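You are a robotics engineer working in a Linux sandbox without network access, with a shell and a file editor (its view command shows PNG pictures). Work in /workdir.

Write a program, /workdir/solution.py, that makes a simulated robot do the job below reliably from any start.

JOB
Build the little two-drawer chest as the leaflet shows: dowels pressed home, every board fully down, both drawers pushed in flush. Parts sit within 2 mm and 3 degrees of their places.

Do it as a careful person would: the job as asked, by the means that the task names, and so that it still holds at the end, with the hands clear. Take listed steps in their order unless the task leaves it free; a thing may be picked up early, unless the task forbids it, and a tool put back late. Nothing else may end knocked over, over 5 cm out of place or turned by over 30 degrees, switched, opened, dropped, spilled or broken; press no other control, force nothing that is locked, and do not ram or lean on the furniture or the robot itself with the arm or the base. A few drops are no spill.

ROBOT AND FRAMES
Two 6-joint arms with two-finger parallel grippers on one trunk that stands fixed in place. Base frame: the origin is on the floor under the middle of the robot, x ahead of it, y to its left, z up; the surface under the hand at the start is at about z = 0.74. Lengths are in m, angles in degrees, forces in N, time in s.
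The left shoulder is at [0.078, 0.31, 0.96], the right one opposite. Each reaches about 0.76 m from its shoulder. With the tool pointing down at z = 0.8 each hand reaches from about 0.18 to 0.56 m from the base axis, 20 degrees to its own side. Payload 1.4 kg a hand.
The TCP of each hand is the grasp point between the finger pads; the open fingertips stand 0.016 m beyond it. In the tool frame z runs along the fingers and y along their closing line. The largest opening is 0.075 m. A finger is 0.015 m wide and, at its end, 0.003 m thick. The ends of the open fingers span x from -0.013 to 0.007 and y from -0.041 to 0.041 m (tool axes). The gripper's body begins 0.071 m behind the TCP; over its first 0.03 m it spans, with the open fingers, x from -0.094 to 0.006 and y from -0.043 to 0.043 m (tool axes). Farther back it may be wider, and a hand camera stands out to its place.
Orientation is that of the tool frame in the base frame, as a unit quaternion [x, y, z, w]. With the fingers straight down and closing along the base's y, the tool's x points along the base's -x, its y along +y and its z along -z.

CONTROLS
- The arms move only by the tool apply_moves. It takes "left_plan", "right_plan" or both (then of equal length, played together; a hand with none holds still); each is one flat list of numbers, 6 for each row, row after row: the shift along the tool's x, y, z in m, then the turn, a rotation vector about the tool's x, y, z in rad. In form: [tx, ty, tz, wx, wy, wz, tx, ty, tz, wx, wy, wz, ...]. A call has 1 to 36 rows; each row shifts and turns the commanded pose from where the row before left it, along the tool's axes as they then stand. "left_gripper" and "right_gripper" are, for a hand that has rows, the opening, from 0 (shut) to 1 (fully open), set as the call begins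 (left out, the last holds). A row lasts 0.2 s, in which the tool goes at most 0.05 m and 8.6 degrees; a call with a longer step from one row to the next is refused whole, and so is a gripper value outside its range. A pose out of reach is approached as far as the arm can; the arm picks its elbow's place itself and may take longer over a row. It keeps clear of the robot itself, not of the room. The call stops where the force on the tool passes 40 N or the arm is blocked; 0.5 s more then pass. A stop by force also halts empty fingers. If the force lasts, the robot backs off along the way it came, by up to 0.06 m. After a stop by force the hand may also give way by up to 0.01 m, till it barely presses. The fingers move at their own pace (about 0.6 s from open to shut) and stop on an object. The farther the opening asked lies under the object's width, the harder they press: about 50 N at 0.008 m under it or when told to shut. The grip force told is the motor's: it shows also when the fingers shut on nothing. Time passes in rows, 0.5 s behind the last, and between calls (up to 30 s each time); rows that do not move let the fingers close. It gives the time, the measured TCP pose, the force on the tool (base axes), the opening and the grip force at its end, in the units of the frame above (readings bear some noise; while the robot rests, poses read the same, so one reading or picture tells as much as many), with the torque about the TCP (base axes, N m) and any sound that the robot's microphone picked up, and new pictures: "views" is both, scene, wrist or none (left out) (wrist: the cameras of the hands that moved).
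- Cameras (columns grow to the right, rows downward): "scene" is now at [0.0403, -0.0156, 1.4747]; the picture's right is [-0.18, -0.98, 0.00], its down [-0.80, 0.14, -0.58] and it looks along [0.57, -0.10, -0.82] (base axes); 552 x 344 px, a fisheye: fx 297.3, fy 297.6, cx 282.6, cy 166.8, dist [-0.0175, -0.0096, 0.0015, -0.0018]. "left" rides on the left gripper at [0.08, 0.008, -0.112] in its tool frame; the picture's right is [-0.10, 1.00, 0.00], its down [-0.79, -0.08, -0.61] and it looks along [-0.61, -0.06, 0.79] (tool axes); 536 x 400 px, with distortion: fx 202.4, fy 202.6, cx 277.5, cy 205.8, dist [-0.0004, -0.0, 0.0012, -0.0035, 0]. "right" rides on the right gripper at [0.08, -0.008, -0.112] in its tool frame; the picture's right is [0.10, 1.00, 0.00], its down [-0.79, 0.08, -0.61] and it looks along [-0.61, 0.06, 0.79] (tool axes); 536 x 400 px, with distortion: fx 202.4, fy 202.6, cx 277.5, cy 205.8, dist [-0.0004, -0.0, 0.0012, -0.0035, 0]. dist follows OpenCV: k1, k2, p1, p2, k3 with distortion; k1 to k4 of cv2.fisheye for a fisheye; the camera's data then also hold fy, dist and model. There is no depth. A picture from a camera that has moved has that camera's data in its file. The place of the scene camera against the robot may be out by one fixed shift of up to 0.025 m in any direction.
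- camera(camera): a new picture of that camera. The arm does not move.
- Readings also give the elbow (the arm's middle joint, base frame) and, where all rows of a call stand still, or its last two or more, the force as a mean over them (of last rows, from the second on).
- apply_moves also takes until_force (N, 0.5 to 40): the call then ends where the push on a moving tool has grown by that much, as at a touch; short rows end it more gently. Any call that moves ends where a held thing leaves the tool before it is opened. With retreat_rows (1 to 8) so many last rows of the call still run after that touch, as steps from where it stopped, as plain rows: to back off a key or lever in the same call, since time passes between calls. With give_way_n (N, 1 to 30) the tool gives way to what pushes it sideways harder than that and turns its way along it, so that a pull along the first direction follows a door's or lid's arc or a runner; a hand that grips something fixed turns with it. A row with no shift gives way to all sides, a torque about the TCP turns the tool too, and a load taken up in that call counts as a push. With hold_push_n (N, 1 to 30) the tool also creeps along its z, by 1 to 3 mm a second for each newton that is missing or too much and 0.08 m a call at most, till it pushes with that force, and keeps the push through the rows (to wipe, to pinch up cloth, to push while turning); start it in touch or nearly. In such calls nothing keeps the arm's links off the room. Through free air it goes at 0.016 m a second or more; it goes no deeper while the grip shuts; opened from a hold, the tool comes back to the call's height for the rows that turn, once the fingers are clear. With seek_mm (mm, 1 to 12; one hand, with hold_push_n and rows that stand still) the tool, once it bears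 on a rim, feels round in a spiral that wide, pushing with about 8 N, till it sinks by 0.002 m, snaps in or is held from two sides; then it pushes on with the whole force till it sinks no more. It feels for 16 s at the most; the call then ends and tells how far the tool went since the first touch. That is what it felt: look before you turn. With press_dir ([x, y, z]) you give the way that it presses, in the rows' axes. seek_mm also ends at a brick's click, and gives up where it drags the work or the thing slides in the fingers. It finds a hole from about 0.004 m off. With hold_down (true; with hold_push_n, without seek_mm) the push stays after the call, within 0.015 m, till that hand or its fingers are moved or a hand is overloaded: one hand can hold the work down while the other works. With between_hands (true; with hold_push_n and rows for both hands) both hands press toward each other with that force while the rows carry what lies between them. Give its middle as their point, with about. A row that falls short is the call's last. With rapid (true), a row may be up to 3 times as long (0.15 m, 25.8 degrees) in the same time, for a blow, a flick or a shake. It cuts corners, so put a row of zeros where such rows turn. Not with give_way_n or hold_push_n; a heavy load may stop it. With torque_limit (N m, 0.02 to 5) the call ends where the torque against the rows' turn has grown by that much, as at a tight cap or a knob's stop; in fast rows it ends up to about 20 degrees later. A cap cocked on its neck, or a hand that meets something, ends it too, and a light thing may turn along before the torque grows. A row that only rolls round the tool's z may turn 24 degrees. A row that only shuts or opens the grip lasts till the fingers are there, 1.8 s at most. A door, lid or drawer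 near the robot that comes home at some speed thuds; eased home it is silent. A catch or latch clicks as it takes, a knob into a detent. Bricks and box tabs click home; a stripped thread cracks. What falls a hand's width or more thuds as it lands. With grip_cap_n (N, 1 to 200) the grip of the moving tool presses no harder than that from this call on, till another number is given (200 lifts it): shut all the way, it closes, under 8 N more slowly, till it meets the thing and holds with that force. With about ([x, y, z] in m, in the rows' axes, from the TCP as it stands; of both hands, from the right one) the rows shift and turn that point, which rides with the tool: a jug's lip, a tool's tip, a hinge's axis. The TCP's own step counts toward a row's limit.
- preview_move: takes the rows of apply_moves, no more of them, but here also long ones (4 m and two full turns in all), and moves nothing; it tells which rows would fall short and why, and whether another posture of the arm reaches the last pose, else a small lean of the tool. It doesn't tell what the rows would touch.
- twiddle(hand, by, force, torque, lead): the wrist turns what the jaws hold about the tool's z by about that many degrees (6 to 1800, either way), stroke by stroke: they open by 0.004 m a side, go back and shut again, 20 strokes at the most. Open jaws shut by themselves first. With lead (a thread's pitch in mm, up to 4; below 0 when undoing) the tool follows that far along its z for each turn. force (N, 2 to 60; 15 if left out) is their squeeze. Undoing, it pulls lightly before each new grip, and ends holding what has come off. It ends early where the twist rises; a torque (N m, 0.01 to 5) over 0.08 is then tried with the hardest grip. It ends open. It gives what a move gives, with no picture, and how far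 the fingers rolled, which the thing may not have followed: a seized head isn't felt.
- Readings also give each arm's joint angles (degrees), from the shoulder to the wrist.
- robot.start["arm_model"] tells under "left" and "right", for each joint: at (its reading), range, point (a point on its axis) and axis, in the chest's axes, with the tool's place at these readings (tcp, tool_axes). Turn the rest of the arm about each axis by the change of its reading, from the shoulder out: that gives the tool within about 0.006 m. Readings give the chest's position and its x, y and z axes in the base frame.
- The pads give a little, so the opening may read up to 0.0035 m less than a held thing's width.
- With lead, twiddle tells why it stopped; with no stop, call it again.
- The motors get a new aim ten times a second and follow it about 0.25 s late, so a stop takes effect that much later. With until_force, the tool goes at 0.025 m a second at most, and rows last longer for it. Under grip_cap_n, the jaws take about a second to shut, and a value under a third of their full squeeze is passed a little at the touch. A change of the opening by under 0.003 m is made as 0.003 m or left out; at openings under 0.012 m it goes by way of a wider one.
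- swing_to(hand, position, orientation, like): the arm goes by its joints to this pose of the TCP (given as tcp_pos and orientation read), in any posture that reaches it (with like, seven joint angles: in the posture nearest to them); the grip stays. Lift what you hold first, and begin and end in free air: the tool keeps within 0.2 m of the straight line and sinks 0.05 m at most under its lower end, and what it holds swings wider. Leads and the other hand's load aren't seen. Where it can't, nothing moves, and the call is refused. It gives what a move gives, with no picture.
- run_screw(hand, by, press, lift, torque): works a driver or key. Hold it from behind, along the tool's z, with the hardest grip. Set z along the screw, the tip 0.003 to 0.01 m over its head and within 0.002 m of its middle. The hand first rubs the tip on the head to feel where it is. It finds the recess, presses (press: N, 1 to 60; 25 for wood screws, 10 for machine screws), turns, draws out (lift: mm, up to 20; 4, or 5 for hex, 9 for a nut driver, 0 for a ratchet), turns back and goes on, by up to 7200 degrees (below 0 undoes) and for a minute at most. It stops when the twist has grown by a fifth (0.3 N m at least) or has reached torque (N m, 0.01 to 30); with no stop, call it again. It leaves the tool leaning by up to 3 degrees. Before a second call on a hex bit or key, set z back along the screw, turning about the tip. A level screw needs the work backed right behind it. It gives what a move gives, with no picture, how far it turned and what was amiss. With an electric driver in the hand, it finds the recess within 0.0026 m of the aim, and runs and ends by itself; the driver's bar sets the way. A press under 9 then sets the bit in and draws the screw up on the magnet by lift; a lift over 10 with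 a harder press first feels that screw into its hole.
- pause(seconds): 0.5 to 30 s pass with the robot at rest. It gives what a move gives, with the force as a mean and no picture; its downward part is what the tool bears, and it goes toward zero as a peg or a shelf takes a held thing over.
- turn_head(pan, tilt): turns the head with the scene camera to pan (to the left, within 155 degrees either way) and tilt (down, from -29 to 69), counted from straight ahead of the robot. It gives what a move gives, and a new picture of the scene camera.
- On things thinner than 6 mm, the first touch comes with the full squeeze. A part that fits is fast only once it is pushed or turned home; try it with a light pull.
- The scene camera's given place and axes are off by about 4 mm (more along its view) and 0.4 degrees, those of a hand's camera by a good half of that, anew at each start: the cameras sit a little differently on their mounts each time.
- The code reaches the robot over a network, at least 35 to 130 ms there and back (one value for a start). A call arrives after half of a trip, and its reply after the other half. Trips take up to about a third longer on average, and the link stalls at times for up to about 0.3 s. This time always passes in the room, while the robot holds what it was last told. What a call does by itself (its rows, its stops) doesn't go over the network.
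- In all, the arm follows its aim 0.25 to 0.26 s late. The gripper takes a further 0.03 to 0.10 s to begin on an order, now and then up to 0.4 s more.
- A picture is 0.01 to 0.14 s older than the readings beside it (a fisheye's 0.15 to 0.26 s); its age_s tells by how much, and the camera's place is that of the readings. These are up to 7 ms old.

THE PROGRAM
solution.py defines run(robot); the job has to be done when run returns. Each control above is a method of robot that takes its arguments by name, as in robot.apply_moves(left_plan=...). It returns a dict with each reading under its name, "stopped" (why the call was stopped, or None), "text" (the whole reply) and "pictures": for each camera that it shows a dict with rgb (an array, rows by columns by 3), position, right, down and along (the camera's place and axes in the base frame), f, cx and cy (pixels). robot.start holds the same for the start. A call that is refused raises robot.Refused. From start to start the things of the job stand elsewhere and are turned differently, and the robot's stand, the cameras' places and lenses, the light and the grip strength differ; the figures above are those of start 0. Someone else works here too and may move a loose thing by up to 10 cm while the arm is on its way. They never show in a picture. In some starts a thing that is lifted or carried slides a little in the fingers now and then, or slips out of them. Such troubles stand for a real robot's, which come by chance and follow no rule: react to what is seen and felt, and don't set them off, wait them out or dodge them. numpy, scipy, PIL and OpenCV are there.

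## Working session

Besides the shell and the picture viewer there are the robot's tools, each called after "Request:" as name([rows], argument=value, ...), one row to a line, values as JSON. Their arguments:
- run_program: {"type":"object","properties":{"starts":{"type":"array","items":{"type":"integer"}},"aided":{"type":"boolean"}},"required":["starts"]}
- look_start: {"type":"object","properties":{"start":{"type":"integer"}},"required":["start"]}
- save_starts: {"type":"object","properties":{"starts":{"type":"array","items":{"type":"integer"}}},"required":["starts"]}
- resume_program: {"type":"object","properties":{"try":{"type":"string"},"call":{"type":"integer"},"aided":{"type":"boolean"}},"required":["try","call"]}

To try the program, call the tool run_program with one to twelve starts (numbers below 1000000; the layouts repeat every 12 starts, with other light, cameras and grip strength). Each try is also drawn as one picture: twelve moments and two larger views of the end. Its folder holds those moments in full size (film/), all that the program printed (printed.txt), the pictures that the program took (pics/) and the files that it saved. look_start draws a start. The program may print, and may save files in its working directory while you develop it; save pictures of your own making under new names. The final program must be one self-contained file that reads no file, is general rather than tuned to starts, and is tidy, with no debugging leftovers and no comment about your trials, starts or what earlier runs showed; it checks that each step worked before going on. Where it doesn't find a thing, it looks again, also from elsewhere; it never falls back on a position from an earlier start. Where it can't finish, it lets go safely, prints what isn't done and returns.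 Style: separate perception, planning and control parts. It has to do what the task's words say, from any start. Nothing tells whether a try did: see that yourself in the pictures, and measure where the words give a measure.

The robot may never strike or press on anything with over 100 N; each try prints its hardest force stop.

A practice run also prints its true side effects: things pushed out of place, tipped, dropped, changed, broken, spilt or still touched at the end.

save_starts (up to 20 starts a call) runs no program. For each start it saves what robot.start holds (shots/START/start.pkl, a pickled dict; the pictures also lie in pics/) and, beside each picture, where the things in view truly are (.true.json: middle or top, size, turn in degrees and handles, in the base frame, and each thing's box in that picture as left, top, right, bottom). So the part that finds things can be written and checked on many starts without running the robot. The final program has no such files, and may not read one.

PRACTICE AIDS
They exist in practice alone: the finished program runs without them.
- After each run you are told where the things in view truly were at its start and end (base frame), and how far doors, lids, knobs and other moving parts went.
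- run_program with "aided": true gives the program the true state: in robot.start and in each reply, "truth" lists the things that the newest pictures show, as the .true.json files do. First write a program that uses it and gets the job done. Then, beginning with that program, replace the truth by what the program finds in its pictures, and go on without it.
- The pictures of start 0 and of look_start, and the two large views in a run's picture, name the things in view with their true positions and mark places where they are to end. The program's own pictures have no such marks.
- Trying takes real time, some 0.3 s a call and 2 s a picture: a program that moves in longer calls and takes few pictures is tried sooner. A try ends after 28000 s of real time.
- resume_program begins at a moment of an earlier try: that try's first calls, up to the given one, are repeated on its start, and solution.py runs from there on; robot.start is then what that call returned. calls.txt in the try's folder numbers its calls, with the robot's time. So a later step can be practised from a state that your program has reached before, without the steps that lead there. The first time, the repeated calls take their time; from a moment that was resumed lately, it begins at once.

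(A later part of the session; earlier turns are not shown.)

```bash
cd /workdir; cat src/k_board.py src/m_carcass.py src/z_job.py src/zz_run.py
```

```text
# ======================================================================================
# The job: handling parts, and bringing the work within reach
# ======================================================================================

IN_HAND = spread(1.2, 0.3, 1.2, 0.5, 2, 0.4)


class Bench:
    """Takes hold of parts and moves them about."""

    def __init__(self, survey):
        self.survey, self.rig, self.world, self.cal, self.plan = survey, survey.rig, survey.world, survey.cal, survey.plan

    def line_up(self, hand, aim, gap, point=TIP_MIDDLE, way=UP, within=0.0008, turn=DEG, tries=4):
        """Brings a hand, under the cameras' eyes, to a gap short of the pose that the aim gives by the latest pictures."""
        for _ in range(3):
            self.rig.settle(hand, shifted(aim(), gap * way), point, within, tries, way, turn)
            self.rig.look(hand)
            if self.world.chest.lost:
                raise Trouble('the chest is not where it was')
            if self.rig.is_at(hand, shifted(aim(), gap * way), point, 1.5 * within, way, 1.5 * turn):
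                break

    def grip(self, hand, *widths):
        """Shuts the fingers, and checks that they have stopped on something of one of these widths."""
        width = self.rig.set_fingers(hand, 0)
        if not any(max(wanted - 0.004, 0.001) < width < wanted + 0.0025 for wanted in widths):
            raise Trouble(f'the {hand} fingers have missed their hold')
        return width

    def check_hold(self, part, doubt=IN_HAND):
        """Measures how a part sits in the fingers, even if it has swung round between them."""
        part.doubt(doubt, self.rig.tool(part.hand))
        pictures, seen = self.rig.look(part.hand)
        if self.rig.arms[part.hand].width < 0.001:
            raise Trouble(f'the {part.name} has slipped from the fingers')
        if part.lost:
            tool = self.rig.tool(part.hand)
            swung = [tool @ pose(R=rot_y(angle * DEG)) @ part.grip for angle in range(-60, 61, 8)]
            place = track_down(pictures[0], part, self.world.besides(part), swung, spread(4, 4, 4, 3, 3, 3))
            part.grip, part.lost = part.grip if place is None else inverse(tool) @ place, False
            self.rig.carry()
        return part in seen

    def take(self, part, choice, errand=None):
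        """Grips a wall of a part from above and lifts the part clear."""
        hand = choice.hand
        self.rig.go(hand, raised(part.pose @ choice.tool, 0.05), choice.opening)
        part.stir(0.7)
        if part not in self.rig.look(hand)[1]:
            part.lost = True
            raise Trouble(f'the {part.name} is not where it was')
        self.line_up(hand, lambda: part.pose @ choice.tool, 0.028, within=0.0012)
        self.rig.glide(hand, part.pose @ choice.tool)
        self.rig.settle(hand, part.pose @ choice.tool, within=0.0015, tries=2)
        self.rig.look(hand)
        self.pinch(part, choice)
        part.taken_from, part.errand, part.base = part.pose, errand, None
        self.lift(part)
        self.check_hold(part)

    def lift(self, part):
        """Raises a held part until it is out of whatever guides it."""
        for _ in range(3):
            self.rig.rise(part.hand, 0.03)
            if Solids(self.plan.things()).distance(apply(part.pose, part.shell())).min() > 0.002:
                break

    def pinch(self, part, choice):
        """Shuts the fingers on a wall, which draws it in line with them."""
        self.grip(choice.hand, choice.width)
        off = step_between(choice.tool, inverse(part.pose) @ self.rig.tool(choice.hand))
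        part.hand, part.grip = choice.hand, inverse(choice.tool @ step_pose(off * [1, 0, 1, 0, 1, 0]))

    def pass_on(self, part, choice):
        """Has the other hand take a held wall from above."""
        giver, taker = part.hand, choice.hand
        self.bring(part, self.plan.rendezvous(part, choice))
        self.rig.travel(taker, raised(part.pose @ choice.tool, 0.05), choice.opening + 0.006)
        for gap in (0.028, 0.028, 0):
            self.rig.look(*HANDS)
            self.rig.settle(taker, raised(part.pose @ choice.tool, gap), within=0.0015, tries=3)
        self.pinch(part, choice)
        self.rig.set_fingers(giver, choice.opening + 0.006)
        self.rig.rise(giver, 0.04)
        self.rig.park(giver)
        self.check_hold(part)

    def hover(self, part, base, place, point=(0, 0, 0), way=UP, within=0.0008, turn=0.4 * DEG, tries=7):
        """Lines up a point of a held part with a place in the frame of a base."""
        self.line_up(part.hand, lambda: base.pose @ place @ inverse(part.grip), 0, apply(part.grip, point), way, within, turn, tries)

    def bring(self, part, place):
        self.rig.go(part.hand, place @ inverse(part.grip))
        self.check_hold(part)

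    def set_down(self, part, place):
        hand = part.hand
        self.bring(part, raised(place, 0.025))
        self.hover(part, self.world.board, raised(place, 0.006), within=0.002, turn=DEG, tries=4)
        self.rig.glide(hand, raised(place, -0.0015) @ inverse(part.grip), 0.003)
        self.rig.release(hand, self.rig.arms[hand].width + 0.012)
        part.rest(place[2, 3])
        self.rig.rise(hand, 0.04)
        self.rig.look(hand)

    def deliver(self, part):
        """Sets a part down at the end of its errand; should that fail, its errand is to go back."""
        place, part.errand = part.errand, part.taken_from
        self.set_down(part, place)

    def fetch(self, part, last_grips, goals, grips=None, stages=()):
        """Takes up a part so that it can go through its goals, and sets it down for a new grip where that is needed."""
        for _ in range(4):
            choice, stage = self.plan.transfer(part, last_grips, goals, grips or last_grips, stages)
            if not choice:
                break
            self.take(part, choice, stage)
            if stage is None:
                return
            self.deliver(part)
        raise Trouble(f'no hand can bring the {part.name} to its place')

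    def push_down(self, point, force):
        """Presses on a point with the shut fingers."""
        choice = self.plan.either(touches(point + 0.008 * UP, -UP), [np.eye(4)])
        if not choice:
            raise Trouble('no hand can press there')
        self.rig.go(choice.hand, raised(choice.tool, 0.015), 0.0)
        self.line_up(choice.hand, lambda: choice.tool, -0.003, within=0.0015)
        self.rig.press(choice.hand, force)
        self.rig.relax(choice.hand)
        self.rig.rise(choice.hand, 0.035)

    def take_handle(self, hand, moved):
        for _ in range(3):
            choice = self.plan.handle(hand, moved)
            if not choice:
                raise Trouble(f'the {hand} hand finds no hold on the work board')
            over = self.plan.above(hand, choice.tool, 0.05 if hand == 'right' else 0.075)
            self.rig.go(hand, over, choice.opening)
            self.survey.update_dowels(self.rig.look(hand)[0][0])
            if Space(self.plan.things()).leeway(choice.tool, choice.opening) > 0.002:
                break
        self.rig.settle(hand, over, within=0.002)
        self.line_up(hand, lambda: choice.tool, 0.014, within=0.0012)
        self.rig.glide(hand, choice.tool)
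        self.grip(hand, choice.width)
        return choice.opening

    def slide_board(self, goal):
        """Slides the work board with both hands to a pose in the base frame."""
        start = self.cal.board()
        moved = inverse(start) @ goal
        openings = {hand: self.take_handle(hand, moved) for hand in HANDS}
        first = {hand: self.rig.tool(hand) for hand in HANDS}
        way = unit(moved[:3, 3])
        forces = {hand: 6 * way + 4 * UP for hand in HANDS}
        try:
            for _ in range(20):
                left_over = max((apply(moved, first[hand][:3, 3]) - self.rig.tool(hand)[:3, 3]) @ way for hand in HANDS)
                if left_over < 0.005:
                    break
                ends = {hand: shifted(moved @ first[hand], -max(left_over - 0.02, 0) * way) for hand in HANDS}
                self.rig.follow({hand: self.rig.course(hand, raised(end, (self.rig.tool(hand) - end)[2, 3]), forces[hand])
                                 for hand, end in ends.items()}, 0.006)
                # Pushing along the table also drives the soft arms up or down; they are kept lifting a little.
                forces = {hand: 0.7 * np.clip(self.rig.arms[hand].force[2] + 3, -15, 15) * UP for hand in HANDS}
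        finally:
            self.rig.relax(*HANDS)
            before, after = (np.array([tools[hand][:3, 3] * [1, 1, 0] for hand in HANDS])
                             for tools in (first, {hand: self.rig.tool(hand) for hand in HANDS}))
            R = rot_z(np.diff([np.arctan2(*(ends[0] - ends[1])[1::-1]) for ends in (before, after)])[0])
            self.survey.shift_board(start @ pose(after.mean(axis=0) - R @ before.mean(axis=0), R), 4 * MM, 0.7 * DEG)
            self.world.dowels = []
            for hand in HANDS:
                self.rig.set_fingers(hand, openings[hand])
            for hand in HANDS:
                self.rig.rise(hand, 0.09, 0.012)
            for hand in HANDS:
                self.rig.look(hand)


# ======================================================================================
# The job: partition, sides, back and top
# ======================================================================================

# Places on the chest are given in its frame.
BACK_PLACES = [pose((0.057, 0, PLINTH_TOP * MM), rot_z(turn * DEG)) for turn in (-90, 90)]
TOP_PLACE = pose((0, 0, (PLINTH_TOP + 75) * MM))
BACK_FEET = np.array([[-0.1245, 0, 0], [0.1245, 0, 0]])
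SEATED = spread(0.5, 0.5, 2, 0.6, 1, 0.25)
FAR_SIDE = {'left': -1, 'right': 1}
# Where each board can be pressed down, in its own frame.
UPRIGHT_SPOTS = [(x, 0, 0.075) for x in (-0.02, 0.008)]
BACK_SPOTS = [(x, 0, 0.073) for x in (-0.07, 0.07)]
TOP_SPOTS = [(-0.006, y, 0.015) for y in (-0.11, 0, 0.11)]


def slanted(place, hand, slide=-8.5, far=(5, 4), near=(7, 17)):
    """A pose of the back at the top of the grooves; unless told otherwise, the one from which a hand feeds it in.

    In millimetres: how far it has slid toward the end that is far from the hand, and how far
    the foot of each end is behind its groove and above the sides.
    """
    side = FAR_SIDE[hand]
    (x, z), (twist, tip) = np.add(far, near) / 2, side * np.subtract(far, near) / 249
    return pose(place[:3, 3] + np.array([x, side * slide, 75 + z]) * MM, rot_z(-twist) @ rot_x(tip) @ place[:3, :3])


class Carcass:
    """Puts up the boards of the chest."""

    def __init__(self, bench):
        self.bench, self.survey, self.rig, self.world, self.plan = bench, bench.survey, bench.rig, bench.world, bench.plan
        self.chest, self.onward = self.world.chest, None

    def stand(self, upright):
        """Stands the partition or a side on its two dowels."""
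        place = pose(np.array([0, UPRIGHTS[upright.name][2], PLINTH_TOP]) * MM)
        if not upright.hand and not upright.base:
            stages = [self.world.top.pose @ pose((-0.01, y, 0.015), rot_z(turn * DEG))
                      for y in (-0.06, -0.03, 0, 0.03, 0.06) for turn in range(-135, 136, 15)]
            self.bench.fetch(upright, UPRIGHT_GRIPS, [self.chest.pose @ raised(place, 0.012)], stages=stages)
        if upright.hand:
            self.mount(upright, place, 0.019)
        self.approve(upright, place, UPRIGHT_SPOTS)

    def fit_back(self):
        """Slides the back down the grooves of the sides."""
        back = self.world.back
        if not back.hand and not back.base:
            self.take_back(back)
        if back.hand and self.onward and back.hand != self.onward.hand:
            self.bench.pass_on(back, self.onward)
        if back.hand:
            self.thread(back, max(BACK_PLACES, key=lambda place: self.plan.ease(
                back.hand, self.back_way(place, back.hand) @ inverse(back.grip), 0.01).sum()))
        self.approve(back, max(BACK_PLACES, key=lambda place: place[:3, 0] @ back.pose[:3, 0]), BACK_SPOTS, 0.07)

    def back_way(self, place, hand):
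        return self.chest.pose @ np.array([raised(slanted(place, hand), -0.012), place])

    def take_back(self, back):
        """Takes up the back with the hand that is to fit it, or with the other one, which is to pass it on."""
        direct = best_of([self.plan.choose(hand, BACK_GRIPS, [back.pose, *self.back_way(place, hand)], [back])
                          for place in BACK_PLACES for hand in HANDS])
        first, last = self.plan.relay('left', back, BACK_GRIPS, self.back_way(BACK_PLACES[0], 'right'))
        if last and first.score / 3 + last.score - 0.5 > direct.score:
            self.onward = last
            self.bench.take(back, first)
        elif direct:
            self.onward = None
            self.bench.take(back, direct)
        else:
            raise Trouble('no hand can bring the back to its place')

    def lower(self, part, place, height, step):
        """Aims a held part at a height over its place, and tells how much higher it has stayed."""
        self.rig.glide(part.hand, self.chest.pose @ raised(place, height) @ inverse(part.grip), step)
        return part.pose[2, 3] - place[2, 3] - height

    def thread(self, back, place):
        """Feeds the held back into the grooves and lowers it; if that fails, lifts it out again."""
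        hand = back.hand
        self.bench.bring(back, self.chest.pose @ raised(slanted(place, hand), 0.012))
        self.survey.watch(back, [self.chest.pose @ place])
        try:
            self.feed_in(back, place)
            for height in (0.045, 0.025, 0.008):
                if self.lower(back, place, height, 0.004) > 0.006:
                    break
            self.rig.press(hand, 8)
        except Trouble:
            self.rig.relax(hand)
            self.bench.lift(back)
            raise
        self.leave(back, place, 0.075)

    def feed_in(self, back, place):
        """Sweeps the back's far end along its side until it slips into the groove, then the near end over the other one."""
        hand, side = back.hand, FAR_SIDE[back.hand]
        near, far = sorted(BACK_FEET, key=lambda foot: side * apply(place, foot)[1])

        def sweep(offsets, foot, force=(0, 0, 0), step=0.003):
            self.rig.glide(hand, self.chest.pose @ slanted(place, hand, *offsets) @ inverse(back.grip), step,
                           force=self.chest.pose[:3, :3] @ force, point=apply(back.grip, foot))
            return side * apply(inverse(self.chest.pose), back.pose[:3, 3])[1]

        self.bench.hover(back, self.chest, slanted(place, hand), far, within=0.001)
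        sweep((-8.5, (5, -9), (7, 4)), far)
        sweep((-3, (5, -9), (7, 4)), far, (0, side * 0.7, 0))
        if not any(sweep((slide, (-2, -9), (7, 4)), far, (-1, 0, 0), 0.001) > -0.0022 for slide in (-2, -2, -2)):
            raise Trouble('the back has not found the first groove')
        self.rig.relax(hand)
        sweep((0.5, (0, -10), (5, 4)), near)
        sweep((1, (0, -14), (5, -1.5)), near, (0, side * 0.7, 0))
        for behind in (-3, -3, 3):
            sweep((0.5, (0, -15), (behind, -2)), near, (0.4 * behind, 0, 0), 0.001)
            sweep((0, (0, -16), (0, -5)), near)
            if apply(back.pose, near)[2] < place[2, 3] + 0.0715:
                break
        self.rig.relax(hand)
        self.lower(back, place, 0.06, 0.003)
        self.chest.stir(1)
        self.bench.check_hold(back)
        if apply(back.pose, BACK_FEET)[:, 2].max() > place[2, 3] + 0.07:
            raise Trouble('the back has not found its grooves')

    def cap(self):
        """Puts the top on the six pins."""
        top = self.world.top
        if not top.hand and not top.base:
            self.bench.fetch(top, TOP_GRIPS, [self.chest.pose @ raised(TOP_PLACE, height) for height in (0.012, 0)])
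        if top.hand:
            self.mount(top, TOP_PLACE, 0.0097)
        self.approve(top, TOP_PLACE, TOP_SPOTS)

    def mount(self, part, place, pegs):
        """Lowers a held board onto pegs that stand out so far, and presses it down."""
        hand = part.hand
        self.bench.bring(part, self.chest.pose @ raised(place, pegs + 0.02))
        self.survey.watch(part, [self.chest.pose @ place])
        for _ in range(3):
            self.bench.hover(part, self.chest, raised(place, pegs + 0.0025))
            self.lower(part, place, pegs - 0.005, 0.002)
            self.rub(part, place, pegs - 0.0042)
            if self.lower(part, place, pegs - 0.0085, 0.002) < 0.004:
                self.rig.press(hand, 12)
                return self.leave(part, place, pegs)
            self.rig.relax(hand)
            self.rig.rise(hand, 0.008)
            self.chest.stir(0.7)
            self.bench.check_hold(part)
        raise Trouble(f'the {part.name} has not found its pegs')

    def rub(self, part, place, sunk):
        """Moves a board that rests on its pegs round a small circle until it has sunk to a height; this also rights pegs that lean."""
        for turn in np.arange(0, 481, 60) * DEG:
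            height = (part.pose - self.chest.pose @ place)[2, 3]
            if height < sunk:
                break
            self.lower(part, shifted(place, 0.0025 * rot_z(turn)[:, 0]), height - 0.0002, 0.002)

    def leave(self, part, place, guided):
        """Lets go of a board that is guided over so long a way to its place, and looks at it."""
        hand = part.hand
        self.rig.relax(hand)
        self.rig.release(hand, self.rig.arms[hand].width + 0.012)
        part.base, part.pose = self.chest, self.chest.pose @ raised(place, np.clip(part.pose[2, 3] - place[2, 3], 0, guided))
        part.doubt(SEATED)
        self.rig.rise(hand, 0.04)
        self.rig.look(hand)

    def misfit(self, part, place):
        """Measures how far a mounted board is from being fully down; infinite if it is beside its place."""
        if not any(self.survey.inspect(part) for _ in range(3)):
            part.base, part.lost = None, True
            raise Trouble(f'the {part.name} does not show on the chest')
        corners = part.shell(1.0)
        off = apply(inverse(self.chest.pose) @ part.pose, corners) - apply(place, corners)
        return off[:, 2].max() if np.abs(off[:, :2]).max() < 0.004 else np.inf

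    def approve(self, part, place, spots, guided=0.007):
        """Counts a mounted board as part of the chest once it is fully down, and presses on it where it is high.

        If that does not help, it is to be taken up again.
        """
        for attempt in range(6):
            misfit = self.misfit(part, place)
            if misfit < 0.0016:
                return self.chest.join(part, place)
            if attempt in (1, 2, 3) and misfit < guided:
                self.bench.push_down(max(apply(part.pose, spots), key=lambda spot: spot[2]), 25)
                part.pose = self.chest.pose @ place
                part.doubt(SEATED)
        part.base = None
        raise Trouble(f'the {part.name} is not fully down')


# ======================================================================================
# The job as a whole
# ======================================================================================

# Where the work board's middle is wanted, ahead of the robot; after the longest pull it still lies safely on the table.
DOWEL_DISTANCE, CARCASS_DISTANCE, LONGEST_PULL = 0.405, 0.35, 0.18


class Job:
    def __init__(self, robot):
        self.world = World()
        self.rig = Rig(robot, self.world)
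        self.survey = Survey(self.rig)
        self.bench = Bench(self.survey)
        self.dowelling, self.carcass, self.drawers = Dowelling(self.bench), Carcass(self.bench), Drawers(self.bench)
        self.origin = None

    def persist(self, step, done, setbacks=6, rounds=12):
        """Repeats a step until it is done, and sets things straight after each trouble."""
        for _ in range(rounds):
            if done():
                return
            try:
                if self.world.lost():
                    self.survey.relocate()
                for part in self.world.parts():
                    if part.hand and part.errand is not None:
                        self.bench.deliver(part)
                step()
            except MISHAPS:
                setbacks -= 1
                if setbacks < 0:
                    raise
                self.recover()
        if not done():
            raise Trouble('the step makes no headway')

    def recover(self):
        """Frees the hands, the empty ones first, and finds out what has become of their loads."""
        if self.rig.onlooker:
            with contextlib.suppress(*MISHAPS):
                self.rig.park(self.rig.onlooker)
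        for hand in sorted(HANDS, key=lambda hand: bool(self.world.load(hand))):
            arm, load = self.rig.arms[hand], self.world.load(hand)
            if load and arm.width < 0.001:
                self.write_off(load)
            with contextlib.suppress(*MISHAPS):
                self.rig.relax(hand)
                if not self.world.load(hand) and arm.gripping:
                    self.rig.set_fingers(hand, arm.width + 0.01)
                bulky = self.world.load(hand) not in (None, *self.world.dowels)
                if not bulky and self.rig.plan.space(hand).clearance(self.rig.tool(hand), arm.width) < 0.01:
                    self.rig.glide(hand, self.rig.plan.withdrawal(hand))

    def write_off(self, load):
        """Notes that a part has fallen from the fingers."""
        load.hand = load.errand = None
        if load in self.world.dowels:
            self.world.dowels.remove(load)
        else:
            load.rest(self.rig.plan.landing_level(load))
            load.lost = True

    def next_stop(self, goal, least):
        """The pose nearest to a goal to which the hands can slide the work board with holds that score enough; None if that is hardly a move."""
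        here = self.rig.cal.board()
        distance = np.linalg.norm((goal - here)[:2, 3])
        for length in np.arange(distance, 0.014, -0.006):
            place = blend(here, goal, length / distance)
            if all(self.rig.plan.handle(hand, inverse(here) @ place).score > least for hand in HANDS):
                return place
        return None

    def slide_board(self, goal, near):
        """Slides the work board toward a goal, with poor holds if the good ones do not bring it near, and tells if it is near."""
        for least in (-4, -12):
            self.persist(lambda: self.bench.slide_board(self.next_stop(goal, least)), lambda: self.next_stop(goal, least) is None, 3, 6)
            if np.linalg.norm((goal - self.rig.cal.board())[:2, 3]) < near:
                return True
        return False

    def draw_board_near(self, distance, near=0.07):
        """Pulls the work board toward the robot as far as that can be done; the work is tried wherever it ends."""
        self.origin = self.rig.cal.board() if self.origin is None else self.origin
        try:
            self.slide_board(shifted(self.origin, [-np.clip(self.origin[0, 3] - distance, 0, LONGEST_PULL), 0, 0]), near)
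        except MISHAPS:
            self.recover()

    def set_dowels(self):
        self.draw_board_near(DOWEL_DISTANCE)
        self.persist(self.dowelling.advance, lambda: not self.dowelling.empty, 24, 100)

    def stand_uprights(self):
        self.draw_board_near(CARCASS_DISTANCE)
        for upright in self.world.uprights:
            self.persist(lambda: self.carcass.stand(upright), lambda: upright.home)

    def fit_back(self):
        self.draw_board_near(CARCASS_DISTANCE, 0.033)
        self.persist(self.carcass.fit_back, lambda: self.world.back.home)

    def put_top_on(self):
        self.persist(self.carcass.cap, lambda: self.world.top.home)

    def slide_drawers_in(self):
        self.persist(self.drawers.advance, lambda: not self.drawers.empty, 8, 30)

    def put_board_back(self):
        if self.origin is not None and not self.slide_board(self.origin, 0.025):
            raise Trouble('the hands find no hold on the work board')

    def leave_safely(self):
        """Puts down whatever the hands still hold."""
        for hand in HANDS:
            with contextlib.suppress(*MISHAPS):
                load = self.world.load(hand)
                if load in self.world.dowels:
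                    self.dowelling.lay_out(load)
                elif load:
                    self.bench.set_down(load, load.taken_from)


def run(robot):
    job = Job(robot)
    steps = [('finding the parts', job.survey.begin), ('the dowels', job.set_dowels), ('the partition and the sides', job.stand_uprights),
             ('the back', job.fit_back), ('the top', job.put_top_on), ('the drawers', job.slide_drawers_in)]
    for index, (_, step) in enumerate(steps):
        try:
            step()
        except MISHAPS as trouble:
            print(f'Stopped: {trouble}.  Not done:', ', '.join(name for name, _ in steps[index:]))
            job.leave_safely()
            break
    try:
        job.put_board_back()
    except MISHAPS as trouble:
        print(f'Stopped: {trouble}.  Not done: putting the work board back')
    with contextlib.suppress(*MISHAPS):
        job.rig.park(*HANDS)
```

```bash
cd /workdir; cat src/i_control.py src/n_drawers.py; cat dev/ed.py dev/mk_all.sh dev/y3.py
```

```text
# ======================================================================================
# Control: moving the soft arms, gripping, pressing and looking
# ======================================================================================

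def rows_along(hand, joints):
    tools = [forward(q, hand) for q in joints]
    return np.array([step_between(a, b) for a, b in zip(tools, tools[1:])])


def paced(paths, steps):
    """Joint angles, row by row, along the hands' paths: with given row lengths, starting and ending gently."""
    moves = np.array([rows_along(hand, path) for hand, path in paths.items()])
    sizes = np.maximum(np.linalg.norm(moves[..., :3], axis=2), np.linalg.norm(moves[..., 3:], axis=2) / 3.2).max(axis=0)
    run = np.r_[0, np.cumsum(sizes / steps + 1e-9)]
    for count in itertools.count(1):
        speeds = np.minimum(1, np.minimum(np.arange(1, count + 1) / 2, np.arange(count, 0, -1) / 3))
        if speeds.sum() >= run[-1]:
            break
    marks = np.r_[0, np.cumsum(speeds), speeds.sum()] * run[-1] / speeds.sum()
    return {hand: np.array([np.interp(marks, run, column) for column in path.T]).T for hand, path in paths.items()}


def parked(hand):
    """Joint angles that keep a hand out of the way and out of the scene camera's view."""
    side = 1 if hand == 'left' else -1
    return backward(pose([0.28, side * 0.53, 0.97], tool_axes(side * 20 * DEG, 15 * DEG)), hand)


class Rig:
    """Works the robot, and keeps the world and the calibration in step with it."""

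    def __init__(self, robot, world):
        self.robot, self.world = robot, world
        self.arms = {hand: Arm(hand, robot.start) for hand in HANDS}
        lenses = {hand: Picture(robot.start['pictures'][hand], hand) for hand in HANDS}
        self.cal = Calibration({hand: inverse(forward(arm.q, hand)) @ lenses[hand].given for hand, arm in self.arms.items()})
        self.plan = Planner(world, self.cal, self.arms, lenses)
        self.tool = self.plan.tool
        self.onlooker, self.snaps = None, 0

    def call(self, name, **arguments):
        try:
            reply = getattr(self.robot, name)(**arguments)
        except self.robot.Refused as refusal:
            raise Trouble(f'{name} was refused: {refusal}')
        for hand, arm in self.arms.items():
            if hand + '_tcp_pos' in reply:
                moved = arm.read(reply)
                if moved > 0.15 * DEG:
                    self.cal.travelled(hand, moved)
        if reply.get('stopped'):
            self.forget_command(*HANDS)
        self.snaps += 'snap' in str(reply.get('heard'))
        self.carry()
        return reply

    def carry(self):
        for part in self.world.parts():
            if part.hand:
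                part.pose = self.tool(part.hand) @ part.grip

    def send(self, joints, opening=None, **options):
        """One call of rows through the joint angles of one or both hands; raises Trouble if they do not all run."""
        for hand, path in joints.items():
            options[hand + '_plan'] = rows_along(hand, path).ravel().tolist()
            if opening is not None:
                options[hand + '_gripper'] = float(np.clip(opening / FULL_OPENING, 0, 1))
            self.arms[hand].command = path[-1]
        try:
            reply = self.call('apply_moves', **options)
            fault = reply['stopped'] or next((key for key in reply if 'hand out of reach' in key), None)
            if fault:
                raise Trouble(fault)
        except Trouble:
            self.forget_command(*HANDS)
            raise
        return reply

    def hold_still(self, *hands, rows=1, **options):
        return self.send({hand: [self.arms[hand].command] * (rows + 1) for hand in hands}, **options)

    def forget_command(self, *hands):
        for arm in map(self.arms.get, hands):
            arm.command, arm.command_known, arm.sag = arm.q, False, np.zeros(6)

    def follow(self, paths, steps, opening=None):
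        joints = paced({hand: np.vstack([self.arms[hand].command, path]) for hand, path in paths.items()}, steps)
        for first in range(0, min(map(len, joints.values())) - 1, 36):
            self.send({hand: path[first:first + 37] for hand, path in joints.items()}, opening)

    def regain_command(self, hand):
        """Puts the command where the arm is, after a call that has left it unknown."""
        arm = self.arms[hand]
        if not arm.command_known:
            tool, arm.command = forward(arm.q, hand), arm.q
            with contextlib.suppress(Trouble):
                self.call('swing_to', hand=hand, position=tool[:3, 3].tolist(),
                          orientation=Rotation.from_matrix(tool[:3, :3]).as_quat().tolist())
            arm.command_known = True

    def move(self, hand, goal, opening=None, wary=False):
        """Takes a hand to some joint angles along a free way, and tells if it got there; if wary, it stops short of a tight spot."""
        arm, load = self.arms[hand], self.world.load(hand)
        if not np.all(np.isfinite(goal)):
            raise Trouble(f'the {hand} hand does not reach')
        self.onlooker = None if hand == self.onlooker else self.onlooker
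        self.regain_command(hand)
        opening = None if load else opening
        path, clear = self.plan.route(hand, goal, max(arm.width, opening or 0))
        stop = np.flatnonzero(clear[:np.flatnonzero(clear < 0.011).max(initial=0)] > 0.015).max(initial=0)
        short = wary and stop > 6
        if short:
            path, clear = path[:stop + 1], clear[:stop + 1]
        steps = np.clip(1.2 * np.minimum(clear[1:], clear[:-1]), 0.008, 0.03 if load else 0.04)
        fade = np.clip(np.linspace(4, -4, len(path)), 0, 1)[:, None]
        last = np.clip((path[-1] - path[max(-4, -len(path))]) / STICKING, -1, 1)
        path = path + fade * (arm.command - arm.q) + fade[::-1] * 0.8 * STICKING * last
        arm.sag = np.zeros(6)
        self.follow({hand: path[1:]}, steps, opening)
        if np.abs(arm.command - arm.q).max() > 2.2 * DEG:
            self.forget_command(hand)
        return not short

    def travel(self, hand, tool, opening=None):
        """Takes a hand to a pose, with a look before any tight spot."""
        if not self.move(hand, self.cal.joints(hand, tool), opening, wary=True):
            self.look(hand)
            self.move(hand, self.cal.joints(hand, tool), opening)

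    def go(self, hand, tool, opening=None):
        """Takes a hand to a pose, with the other one out of its way."""
        if self.plan.near(hand, tool):
            self.park(other(hand))
        self.travel(hand, tool, opening)

    def park(self, *hands):
        for hand in hands:
            if np.abs(self.arms[hand].q - parked(hand)).max() > 5 * DEG:
                self.move(hand, parked(hand))

    def course(self, hand, goal, force=(0, 0, 0), point=TIP_MIDDLE):
        """Commands that move a hand straight to a pose, leading each joint by its friction and by a force to be added."""
        self.regain_command(hand)
        arm = self.arms[hand]
        start, shares = self.tool(hand) @ pose(point), np.linspace(0, 1, 9)
        tools = np.array([blend(start, goal @ pose(point), share) for share in shares]) @ pose(-point)
        path = self.cal.joints(hand, tools, arm.sense)
        way = path[-1] - path[0]
        path += self.cal.joints(hand, goal, np.where(np.abs(way) > 0.15 * DEG, np.sign(way), arm.sense)) - path[-1]
        if joint_room(path).min() < min(joint_room(arm.q), 0) - 6 * DEG:
            raise Trouble(f'the {hand} hand does not reach')
        moving = np.abs(way) > np.array([0.03, 0.03, 0.04, 0.06, 0.08, 0.25]) * DEG
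        lead = arm.command - arm.q
        taut = (lead - arm.sag) * np.sign(way) > 0.5 * STICKING
        lead = np.where(moving & ~taut, arm.sag + STICKING * np.sign(way), lead)
        extra = jacobian(path[-1], hand, point)[:3].T @ self.cal.board()[:3, :3] @ force / STIFFNESS
        path = path[1:] + lead + shares[1:, None] * extra
        path[-1] = np.where(moving, path[-1], arm.command + extra)
        return path

    def glide(self, hand, goal, step=0.008, **options):
        self.follow({hand: self.course(hand, goal, **options)}, step)

    def is_at(self, hand, goal, point, within, way, turn):
        """Whether a point of a hand is where the goal puts it; along a given way it may be further off."""
        error = apply(self.tool(hand), point) - apply(goal, point)
        askew = np.linalg.norm(step_between(self.tool(hand), goal)[3:])
        return np.linalg.norm(error - 0.6 * (error @ way) * way) < within and askew < turn

    def settle(self, hand, goal, point=TIP_MIDDLE, within=0.0008, tries=4, way=UP, turn=DEG):
        """Corrects a hand until it is at its goal, or has had so many tries."""
        for _ in range(tries):
            if self.is_at(hand, goal, point, within, way, turn):
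                break
            self.glide(hand, goal, point=point)

    def relax(self, *hands):
        """Takes back the commands to where the arms are, so that they no longer push."""
        for hand in hands:
            self.regain_command(hand)
        self.follow({hand: [self.arms[hand].q] for hand in hands}, 0.015)
        for hand in hands:
            self.arms[hand].sag = np.zeros(6)

    def rise(self, hand, height, step=0.01):
        """Lifts a hand straight up, or as nearly so as the arm can."""
        self.glide(hand, self.cal.tool(hand, self.plan.lifted(hand, self.arms[hand].q, height)), step)

    def press(self, hand, force):
        """Presses straight down for some seconds."""
        try:
            self.call('apply_moves', hold_push_n=force, press_dir=(-self.tool(hand)[2, :3]).tolist(), **{hand + '_plan': [0.0] * 6 * 20})
        finally:
            self.forget_command(hand)
            self.world.chest.stir(1)

    def set_fingers(self, hand, opening, **options):
        self.hold_still(hand, opening=opening, **options)
        return self.arms[hand].width

    def release(self, hand, opening):
        load = self.world.load(hand)
        if load:
            load.hand = load.errand = None
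        self.set_fingers(hand, opening)
        self.world.chest.stir(0.5)

    def look(self, *hands):
        """Takes pictures, also with an onlooker's camera, and refines all by them; tells the pictures and the parts seen."""
        hands += (self.onlooker,) * (self.onlooker not in (None, *hands))
        reply = self.hold_still(*hands, views='wrist')
        pictures = [Picture(reply['pictures'][hand], hand) for hand in hands]
        for picture in pictures:
            arm = self.arms[picture.hand]
            picture.pose, picture.cov, _ = self.cal.expect(arm.hand, arm.q, arm.sense)
        blockers = [self.world.room] + [self.plan.hand(hand) for hand in HANDS]
        tools = {hand: self.tool(hand) for hand in HANDS}
        parts = self.world.parts()
        seen = observe(pictures, parts, blockers)
        for picture in pictures:
            picture.blockers, picture.solids = blockers, Solids(parts + blockers[1:])
            tools[picture.hand] = picture.pose @ self.cal.fingers[picture.hand]
            if picture.sound:
                self.cal.learn(picture.hand, self.arms[picture.hand].q, self.arms[picture.hand].sense, picture)
        for part in seen:
            if part.hand:
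                part.grip = inverse(tools[part.hand]) @ part.pose
        self.carry()
        return pictures, seen


# ======================================================================================
# The job: the drawers
# ======================================================================================

CHEST_FRONT, BAY_Y, BAY_HALF = -0.0675, 0.06375, 0.0557
DRAWER_REAR = (0.1165, 0, 0.03)
DRAWER_EDGES = np.array([[0, side * BAY_HALF, 0.045] for side in (-1, 1)])
IN_BAY = spread(3, 0.8, 0.2, 0.1, 0.1, 0.7)


def flush(bay):
    return pose((CHEST_FRONT, bay, PLINTH_TOP * MM))


class Drawers:
    """Slides the drawers into the chest and pushes them flush."""

    def __init__(self, bench):
        self.bench, self.survey, self.rig, self.world, self.plan = bench, bench.survey, bench.rig, bench.world, bench.plan
        self.chest, self.empty, self.bay, self.pushes = self.world.chest, [-BAY_Y, BAY_Y], None, 0

    def way_in(self, bay):
        """A drawer's places, in the chest's frame, on its way over the rail in front and into a bay.

        It goes in askew, with one corner first, and steps aside until that meets the wall; then the other corner is clear.
        Each row has, in millimetres and degrees: the rear's depth and sidestep, the skew, the front's height and the dip.
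        """
        rail, side = (RAILS[1] * MM - self.chest.pose[0, 3] - CHEST_FRONT + DRAWER_REAR[0]) / MM, np.sign(bay)
        way = [(-11, -3, 5, 30.3, 2.5), (-0.5, -3, 5, 30.3, 2.5), (-0.5, 4.5, 5, 30.3, 2.5), (12, 2, 4.5, 30.3, 2.5),
               (30, 0, 0.5, 29.5, 2.5), (rail + 11, 0, 0, 28, 2.5), (rail + 19, 0, 0, 18.5, 0.5), (85, 0, 0, 17.5, 0)]
        return np.array([pose((CHEST_FRONT + depth * MM, bay + side * aside * MM, z * MM), rot_z(-side * skew * DEG))
                         @ pose((-DRAWER_REAR[0], 0, 0), rot_y(dip * DEG)) for depth, aside, skew, z, dip in way])

    def advance(self):
        """Does the next thing toward one more drawer in its bay."""
        drawers = [drawer for drawer in self.world.drawers if not drawer.home]
        drawer = next((drawer for drawer in drawers if drawer.hand or drawer.base), None)
        if drawer is None:
            self.take_next(drawers)
        elif drawer.hand:
            self.slide_in(drawer)
        else:
            self.close(drawer)

    def take_next(self, drawers):
        if not drawers:
            self.survey.relocate()
            raise Trouble('a drawer is missing')
        goals = {bay: self.chest.pose @ self.way_in(bay)[[0, -1]] for bay in self.empty}

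        def worth(pair):
            drawer, bay = pair
            direct = self.plan.either(FRONT_GRIPS, [drawer.pose, *goals[bay]], [drawer]).score
            return max(direct, self.plan.either(DRAWER_GRIPS, [drawer.pose], [drawer]).score / 3 - 5)

        drawer, self.bay = max(itertools.product(drawers, self.empty), key=worth)
        self.bench.fetch(drawer, FRONT_GRIPS, goals[self.bay], DRAWER_GRIPS, drawer_places(0.03, np.arange(-90, 91, 30) * DEG))

    def depth(self, drawer):
        return (inverse(self.chest.pose) @ drawer.pose)[0, 3]

    def lead(self, drawer, place):
        """Moves a held drawer toward a place, and tells how far it stays behind."""
        self.rig.glide(drawer.hand, self.chest.pose @ place @ inverse(drawer.grip), 0.004, point=apply(drawer.grip, DRAWER_REAR))
        return place[0, 3] - self.depth(drawer)

    def back_out(self, drawer, way):
        """Takes a held drawer back along its way in, if it is on that way."""
        if np.linalg.norm((inverse(self.chest.pose) @ drawer.pose - flush(self.bay))[1:3, 3]) < 0.025:
            for place in [*way[::-1], shifted(way[0], (-0.015, 0, 0))]:
                if place[0, 3] < self.depth(drawer) - 0.002:
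                    self.lead(drawer, place)
            self.chest.stir(1.5)

    def slide_in(self, drawer):
        hand, chest, way = drawer.hand, self.chest, self.way_in(self.bay)
        self.back_out(drawer, way)
        self.bench.bring(drawer, chest.pose @ shifted(way[0], (-0.008, 0, 0.02)))
        self.survey.watch(drawer, chest.pose @ way[[0, -1]])
        self.bench.hover(drawer, chest, way[0], DRAWER_REAR, chest.pose[:3, 0], 0.001, 0.6 * DEG)
        self.rig.park(other(hand))
        for index, place in enumerate(way[1:]):
            if not any(self.lead(drawer, place) < lag for lag in (0.003, 0.005, 0.008)[:2 + (index > 2)]):
                raise Trouble('the drawer has caught on its way in')
        self.rig.relax(hand)
        self.rig.release(hand, self.rig.arms[hand].width + 0.008)
        drawer.base, drawer.pose = chest, chest.pose @ pose((self.depth(drawer), self.bay, PLINTH_TOP * MM))
        drawer.doubt(IN_BAY)
        self.rig.rise(hand, 0.045)
        self.rig.look(hand)

    def close(self, drawer):
        """Measures how far a drawer stands out of its bay, and pushes it unless it is flush."""
        if not any(self.survey.inspect(drawer) for _ in range(3)):
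            drawer.base, drawer.lost = None, True
            raise Trouble('the drawer does not show in its bay')
        proud = CHEST_FRONT - apply(inverse(self.chest.pose) @ drawer.pose, DRAWER_EDGES)[:, 0]
        if proud.mean() > (0.0009 if self.pushes < 2 else 0.0014):
            self.pushes += 1
            self.push(drawer, proud)
        elif proud.mean() < -0.0012:
            self.pull(drawer)
        else:
            self.pushes = 0
            self.empty.remove(self.bay)
            self.chest.join(drawer, flush(self.bay))

    def push(self, drawer, proud):
        """Pushes on the drawer's edge that stands out most, until the fingers meet the board beside it."""
        chest, out = self.chest, proud.max()
        places = [chest.pose @ pose((-gap, 0, 0)) for gap in (0.008, out + 0.01)]
        choices = [self.plan.either(front_touches(point), places, [drawer]) for point in apply(flush(self.bay), DRAWER_EDGES)]
        choice = choices[np.argmax([choice.score for choice in choices] + 2000 * proud)]
        if not choice:
            raise Trouble('no hand can push the drawer')
        hand, ahead = choice.hand, chest.pose[:3, 0]
        self.rig.go(hand, chest.pose @ shifted(choice.tool, (-out - 0.015, 0, 0.01)), 0.0)
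        self.bench.line_up(hand, lambda: chest.pose @ choice.tool, out + 0.008, way=-ahead, within=0.0012)
        tool = chest.pose @ choice.tool
        if out > 0.008:
            self.rig.glide(hand, shifted(tool, -0.005 * ahead), 0.004)
            self.rig.settle(hand, shifted(tool, -0.004 * ahead), within=0.0012, tries=2, way=ahead)
        self.rig.glide(hand, tool, 0.002, force=3 * ahead)
        self.rig.relax(hand)
        self.rig.glide(hand, shifted(tool, (-0.025, 0, 0.02)))
        drawer.pose = chest.pose @ flush(self.bay)
        drawer.doubt(IN_BAY)
        chest.stir(1)

    def pull(self, drawer):
        """Draws a drawer that has gone in too far out again by its knob."""
        choice = self.plan.either(KNOB_GRIPS, [drawer.pose, shifted(drawer.pose, (-0.012, 0, 0))], [drawer])
        if not choice:
            raise Trouble('no hand can pull the drawer')
        hand, back = choice.hand, -0.012 * self.chest.pose[:3, 0]
        self.rig.go(hand, raised(drawer.pose @ choice.tool, 0.035), choice.opening)
        self.bench.line_up(hand, lambda: drawer.pose @ choice.tool, 0.02, within=0.0012)
        self.rig.glide(hand, drawer.pose @ choice.tool)
        self.bench.grip(hand, choice.width)
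        self.rig.glide(hand, shifted(drawer.pose @ choice.tool, back), 0.003)
        self.rig.relax(hand)
        self.rig.release(hand, choice.opening)
        drawer.pose = shifted(drawer.pose, back)
        drawer.doubt(IN_BAY)
        self.rig.rise(hand, 0.035)
def sub(f,a,b):
    f='/workdir/'+f; s=open(f).read(); assert a in s,(f,a); open(f,'w').write(s.replace(a,b,1))
def cut(f,a,b,new):
    f='/workdir/'+f; s=open(f).read(); i=s.index(a); j=s.index(b,i) if b else len(s); open(f,'w').write(s[:i]+new+s[j:])
import glob as _g
for _f in _g.glob('/workdir/src/[a-z]_*.py'): globals()[_f.split('/')[-1][0].upper()]='src/'+_f.split('/')[-1]
#!/bin/bash
cd /workdir; dev/mk.sh dev/y3.py; (timeout 570 python3 dev/mock.py 0 1 2 3 4 5 > /tmp/m1.txt 2>&1 & timeout 570 python3 dev/mock.py 6 7 8 9 10 11 > /tmp/m2.txt 2>&1; wait); cat /tmp/m1.txt /tmp/m2.txt | grep -v '^ \|^$' | sed 's/draw_board_near/near/;s/set_dowels/dow/;s/stand_uprights/up/;s/slide_drawers_in/drw/;s/put_//g' | cut -c1-200
def run(robot): stages(robot,['set_dowels','stand_uprights','fit_back','put_top_on','slide_drawers_in','put_board_back',lambda j:j.rig.park(*HANDS)])
```

```bash
cd /workdir; cat dev/hooks.py | head -120
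```

```text
def show(d): return mm(d.pose[:3,3])
def pose_txt(T): return mm(T[:3,3]),(rotvec(T[:3,:3])/DEG).round(1).tolist()
def rel(s,p): return pose_txt(inverse(s.world.chest.pose)@p.pose)
def hooks():
    for n in ('lay_out','hand_over','insert','drive'):
        wrap(Dowelling,n,before=lambda s,*a,n=n:say('==',n,*[(d.hand,mm(d.grip[:3,3]),d.grip[:3,2].round(2).tolist(),mm(s.overlap(d))) for d in a[:1]],*a[1:2]))
    for n in ('pick','nudge'):
        wrap(Dowelling,n,before=lambda s,d,c,*a,n=n:say('==',n,show(d),true_of(d)[0],c.hand,round(c.score,1),*a,'known',len(s.world.loose_dowels()),'empty',len(s.empty)))
    wrap(Survey,'find_dowels',lambda s,r,*a,**k:say('dowels',[(show(d),true_of(d)[0]) for d in s.world.loose_dowels()]))
    wrap(Rig,'set_fingers',lambda s,r,h,o,**k:say('fingers',h[0],mm(o),mm(r),'tip',mm(apply(s.tool(h),TIP_MIDDLE))))
    wrap(Rig,'press',lambda s,r,h,*a,**k:say('press',h[0],a,r,P.force[h],mm(apply(s.tool(h),TIP_MIDDLE)),[pose_txt(d.pose) for d in s.world.parts() if d.hand]))
    def bd(s,r,d,start,f):
        foot=apply(d.pose,DOWEL_END); h=min(s.empty,key=lambda h:np.linalg.norm(s.mouth(h)-foot))
        say('bear',d.hand[0],f,'foot',mm(foot-s.mouth(h)),'tilt',(d.pose[:2,2]/DEG).round(1).tolist(),P.force[d.hand],s.rig.snaps,'true',true_of(d),true_of(s.world.chest))
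    wrap(Dowelling,'bear_down',bd)
    def lk(s,r,*h):
        if 'insert' in [sys._getframe(i).f_code.co_name for i in (2,3)] and sys._getframe(2).f_code.co_name in ('insert','g'):
            d=s.world.load(h[0]); foot=apply(inverse(s.world.chest.pose)@d.pose,DOWEL_END)/MM; hole=min(HOLES,key=lambda h:np.linalg.norm(foot[:2]-h))
            say('entry',d.hand[0],(foot-[*hole,17]).round(1).tolist(),'tilt',(d.pose[:2,2]/DEG).round(1).tolist(),P.force[d.hand],true_of(d),true_of(s.world.chest))
    wrap(Rig,'look',lk)
    wrap(Bench,'take',before=lambda s,p,c,*a:say('== take',p.name,pose_txt(p.pose),true_of(p),c.hand,round(c.score,1),mm(c.tool[:3,3]),c.tool[:3,2].round(2)))
    wrap(Bench,'pass_on',before=lambda s,p,c:say('== pass_on',p.name,c.hand,round(c.score,1),mm(c.tool[:3,3]),c.tool[:3,2].round(2)))
    wrap(Bench,'set_down',before=lambda s,p,T:say('== set_down',p.name,pose_txt(T)))
    wrap(Bench,'hover',lambda s,r,p,*a,**k:say('hover',p.name,rel(s,p),true_of(p),'q',(s.rig.arms[p.hand].q/DEG).round().tolist()))
    wrap(Bench,'push_down',before=lambda s,p,f:say('== push_down',mm(p),f))
    wrap(Carcass,'misfit',lambda s,r,p,*a:say('== misfit',p.name,mm(r),rel(s,p),true_of(p),'chest',pose_txt(s.chest.pose),true_of(s.chest)))
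    wrap(Carcass,'lower',lambda s,r,p,pl,h,*a:say('lower',p.name,mm(h),'stays',mm(r),rel(s,p),P.force[p.hand]))
    wrap(Planner,'vantage',lambda s,r,h,p,*a:say('vantage',h[0],p.name,mm(r[1]),r[0] is not None and mm((r[0]@inverse(s.cal.fingers[h]))[:3,3])))
    wrap(Survey,'relocate',lambda s,r:say('== relocated',[(p.name,pose_txt(p.pose)) for p in s.world.drawers+[s.world.top]]),lambda s:say('== relocate',[p.name for p in s.world.parts() if p.lost]))
    wrap(Drawers,'push',before=lambda s,p,proud:say('== push',mm(proud),rel(s,p),true_of(p),true_of(s.chest)))
    wrap(Drawers,'pull',before=lambda s,p:say('== pull',rel(s,p),true_of(p),true_of(s.chest)))
    wrap(Chest,'join',before=lambda s,p,T:say('== join',p.name,pose_txt(inverse(s.pose)@p.pose),true_of(p),pose_txt(s.pose),true_of(s)))
    wrap(Bench,'slide_board',lambda s,r,g:say('== slid',mm(g[:2,3]),mm(s.cal.board()[:2,3]),true_board() is not None and pose_txt(true_board())))
    wrap(Rig,'glide',lambda s,r,h,*a,**k:[say('glide',d.name,pose_txt(inverse(s.world.chest.pose)@d.pose) if d.name=='drawer' else mm(apply(inverse(s.world.chest.pose)@d.pose,BACK_FEET)-np.array([0.057,0,0.092])),P.force[h]) for d in s.world.parts() if d.hand==h and d.name in ('drawer','back') and len(a)>1 and a[1]<0.005])
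    wrap(Rig,'follow',lambda s,r,paths,*a,**k:len(paths)==2 and s.world.room and say('both',[mm(s.tool(h)[:3,3]) for h in HANDS],P.force))
    wrap(Rig,'move',lambda s,r,h,*a,**k:r or say('wary',h[0],mm(s.tool(h)[:3,3])))
    wrap(Job,'next_stop',lambda s,r,g,*a:say('next_stop',mm(g[:2,3]),r is not None and mm(r[:2,3]),[round(s.rig.plan.handle(h,np.eye(4)).score,1) for h in HANDS]))
    wrap(Job,'recover',before=lambda s:say('== recover','' if sys.exc_info()[0] is Trouble else traceback.format_exc()))
    wrap(Survey,'recognise',lambda s,r,pic,p,*a:say('== recognise',p.name,pic.hand,r,pose_txt(p.pose),true_of(p)))
    wrap(Survey,'still_there',lambda s,r,d:say('== still_there',show(d),r))
    wrap(Rig,'forget_command',before=lambda s,*h:len(h)==1 and sys._getframe(2).f_code.co_name=='move' and say('DESYNC',h,((s.arms[h[0]].command-s.arms[h[0]].q)/DEG).round(1)))
def stages(robot,names,ck=None):
    instrument(robot); hooks(); name=''
    try:
        job=load(ck) if ck else Job(P)
        if not ck: job.survey.begin()
        for name in names:
            (getattr(job,name) if isinstance(name,str) else lambda:name(job))(); name=getattr(name,'__name__',name); keep(job,name); print(name,P.n,round(P.t),end='; ')
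    except Exception: say(traceback.format_exc()); print('FAILED',name,traceback.format_exc()[-200:])
    finally: finish()
```

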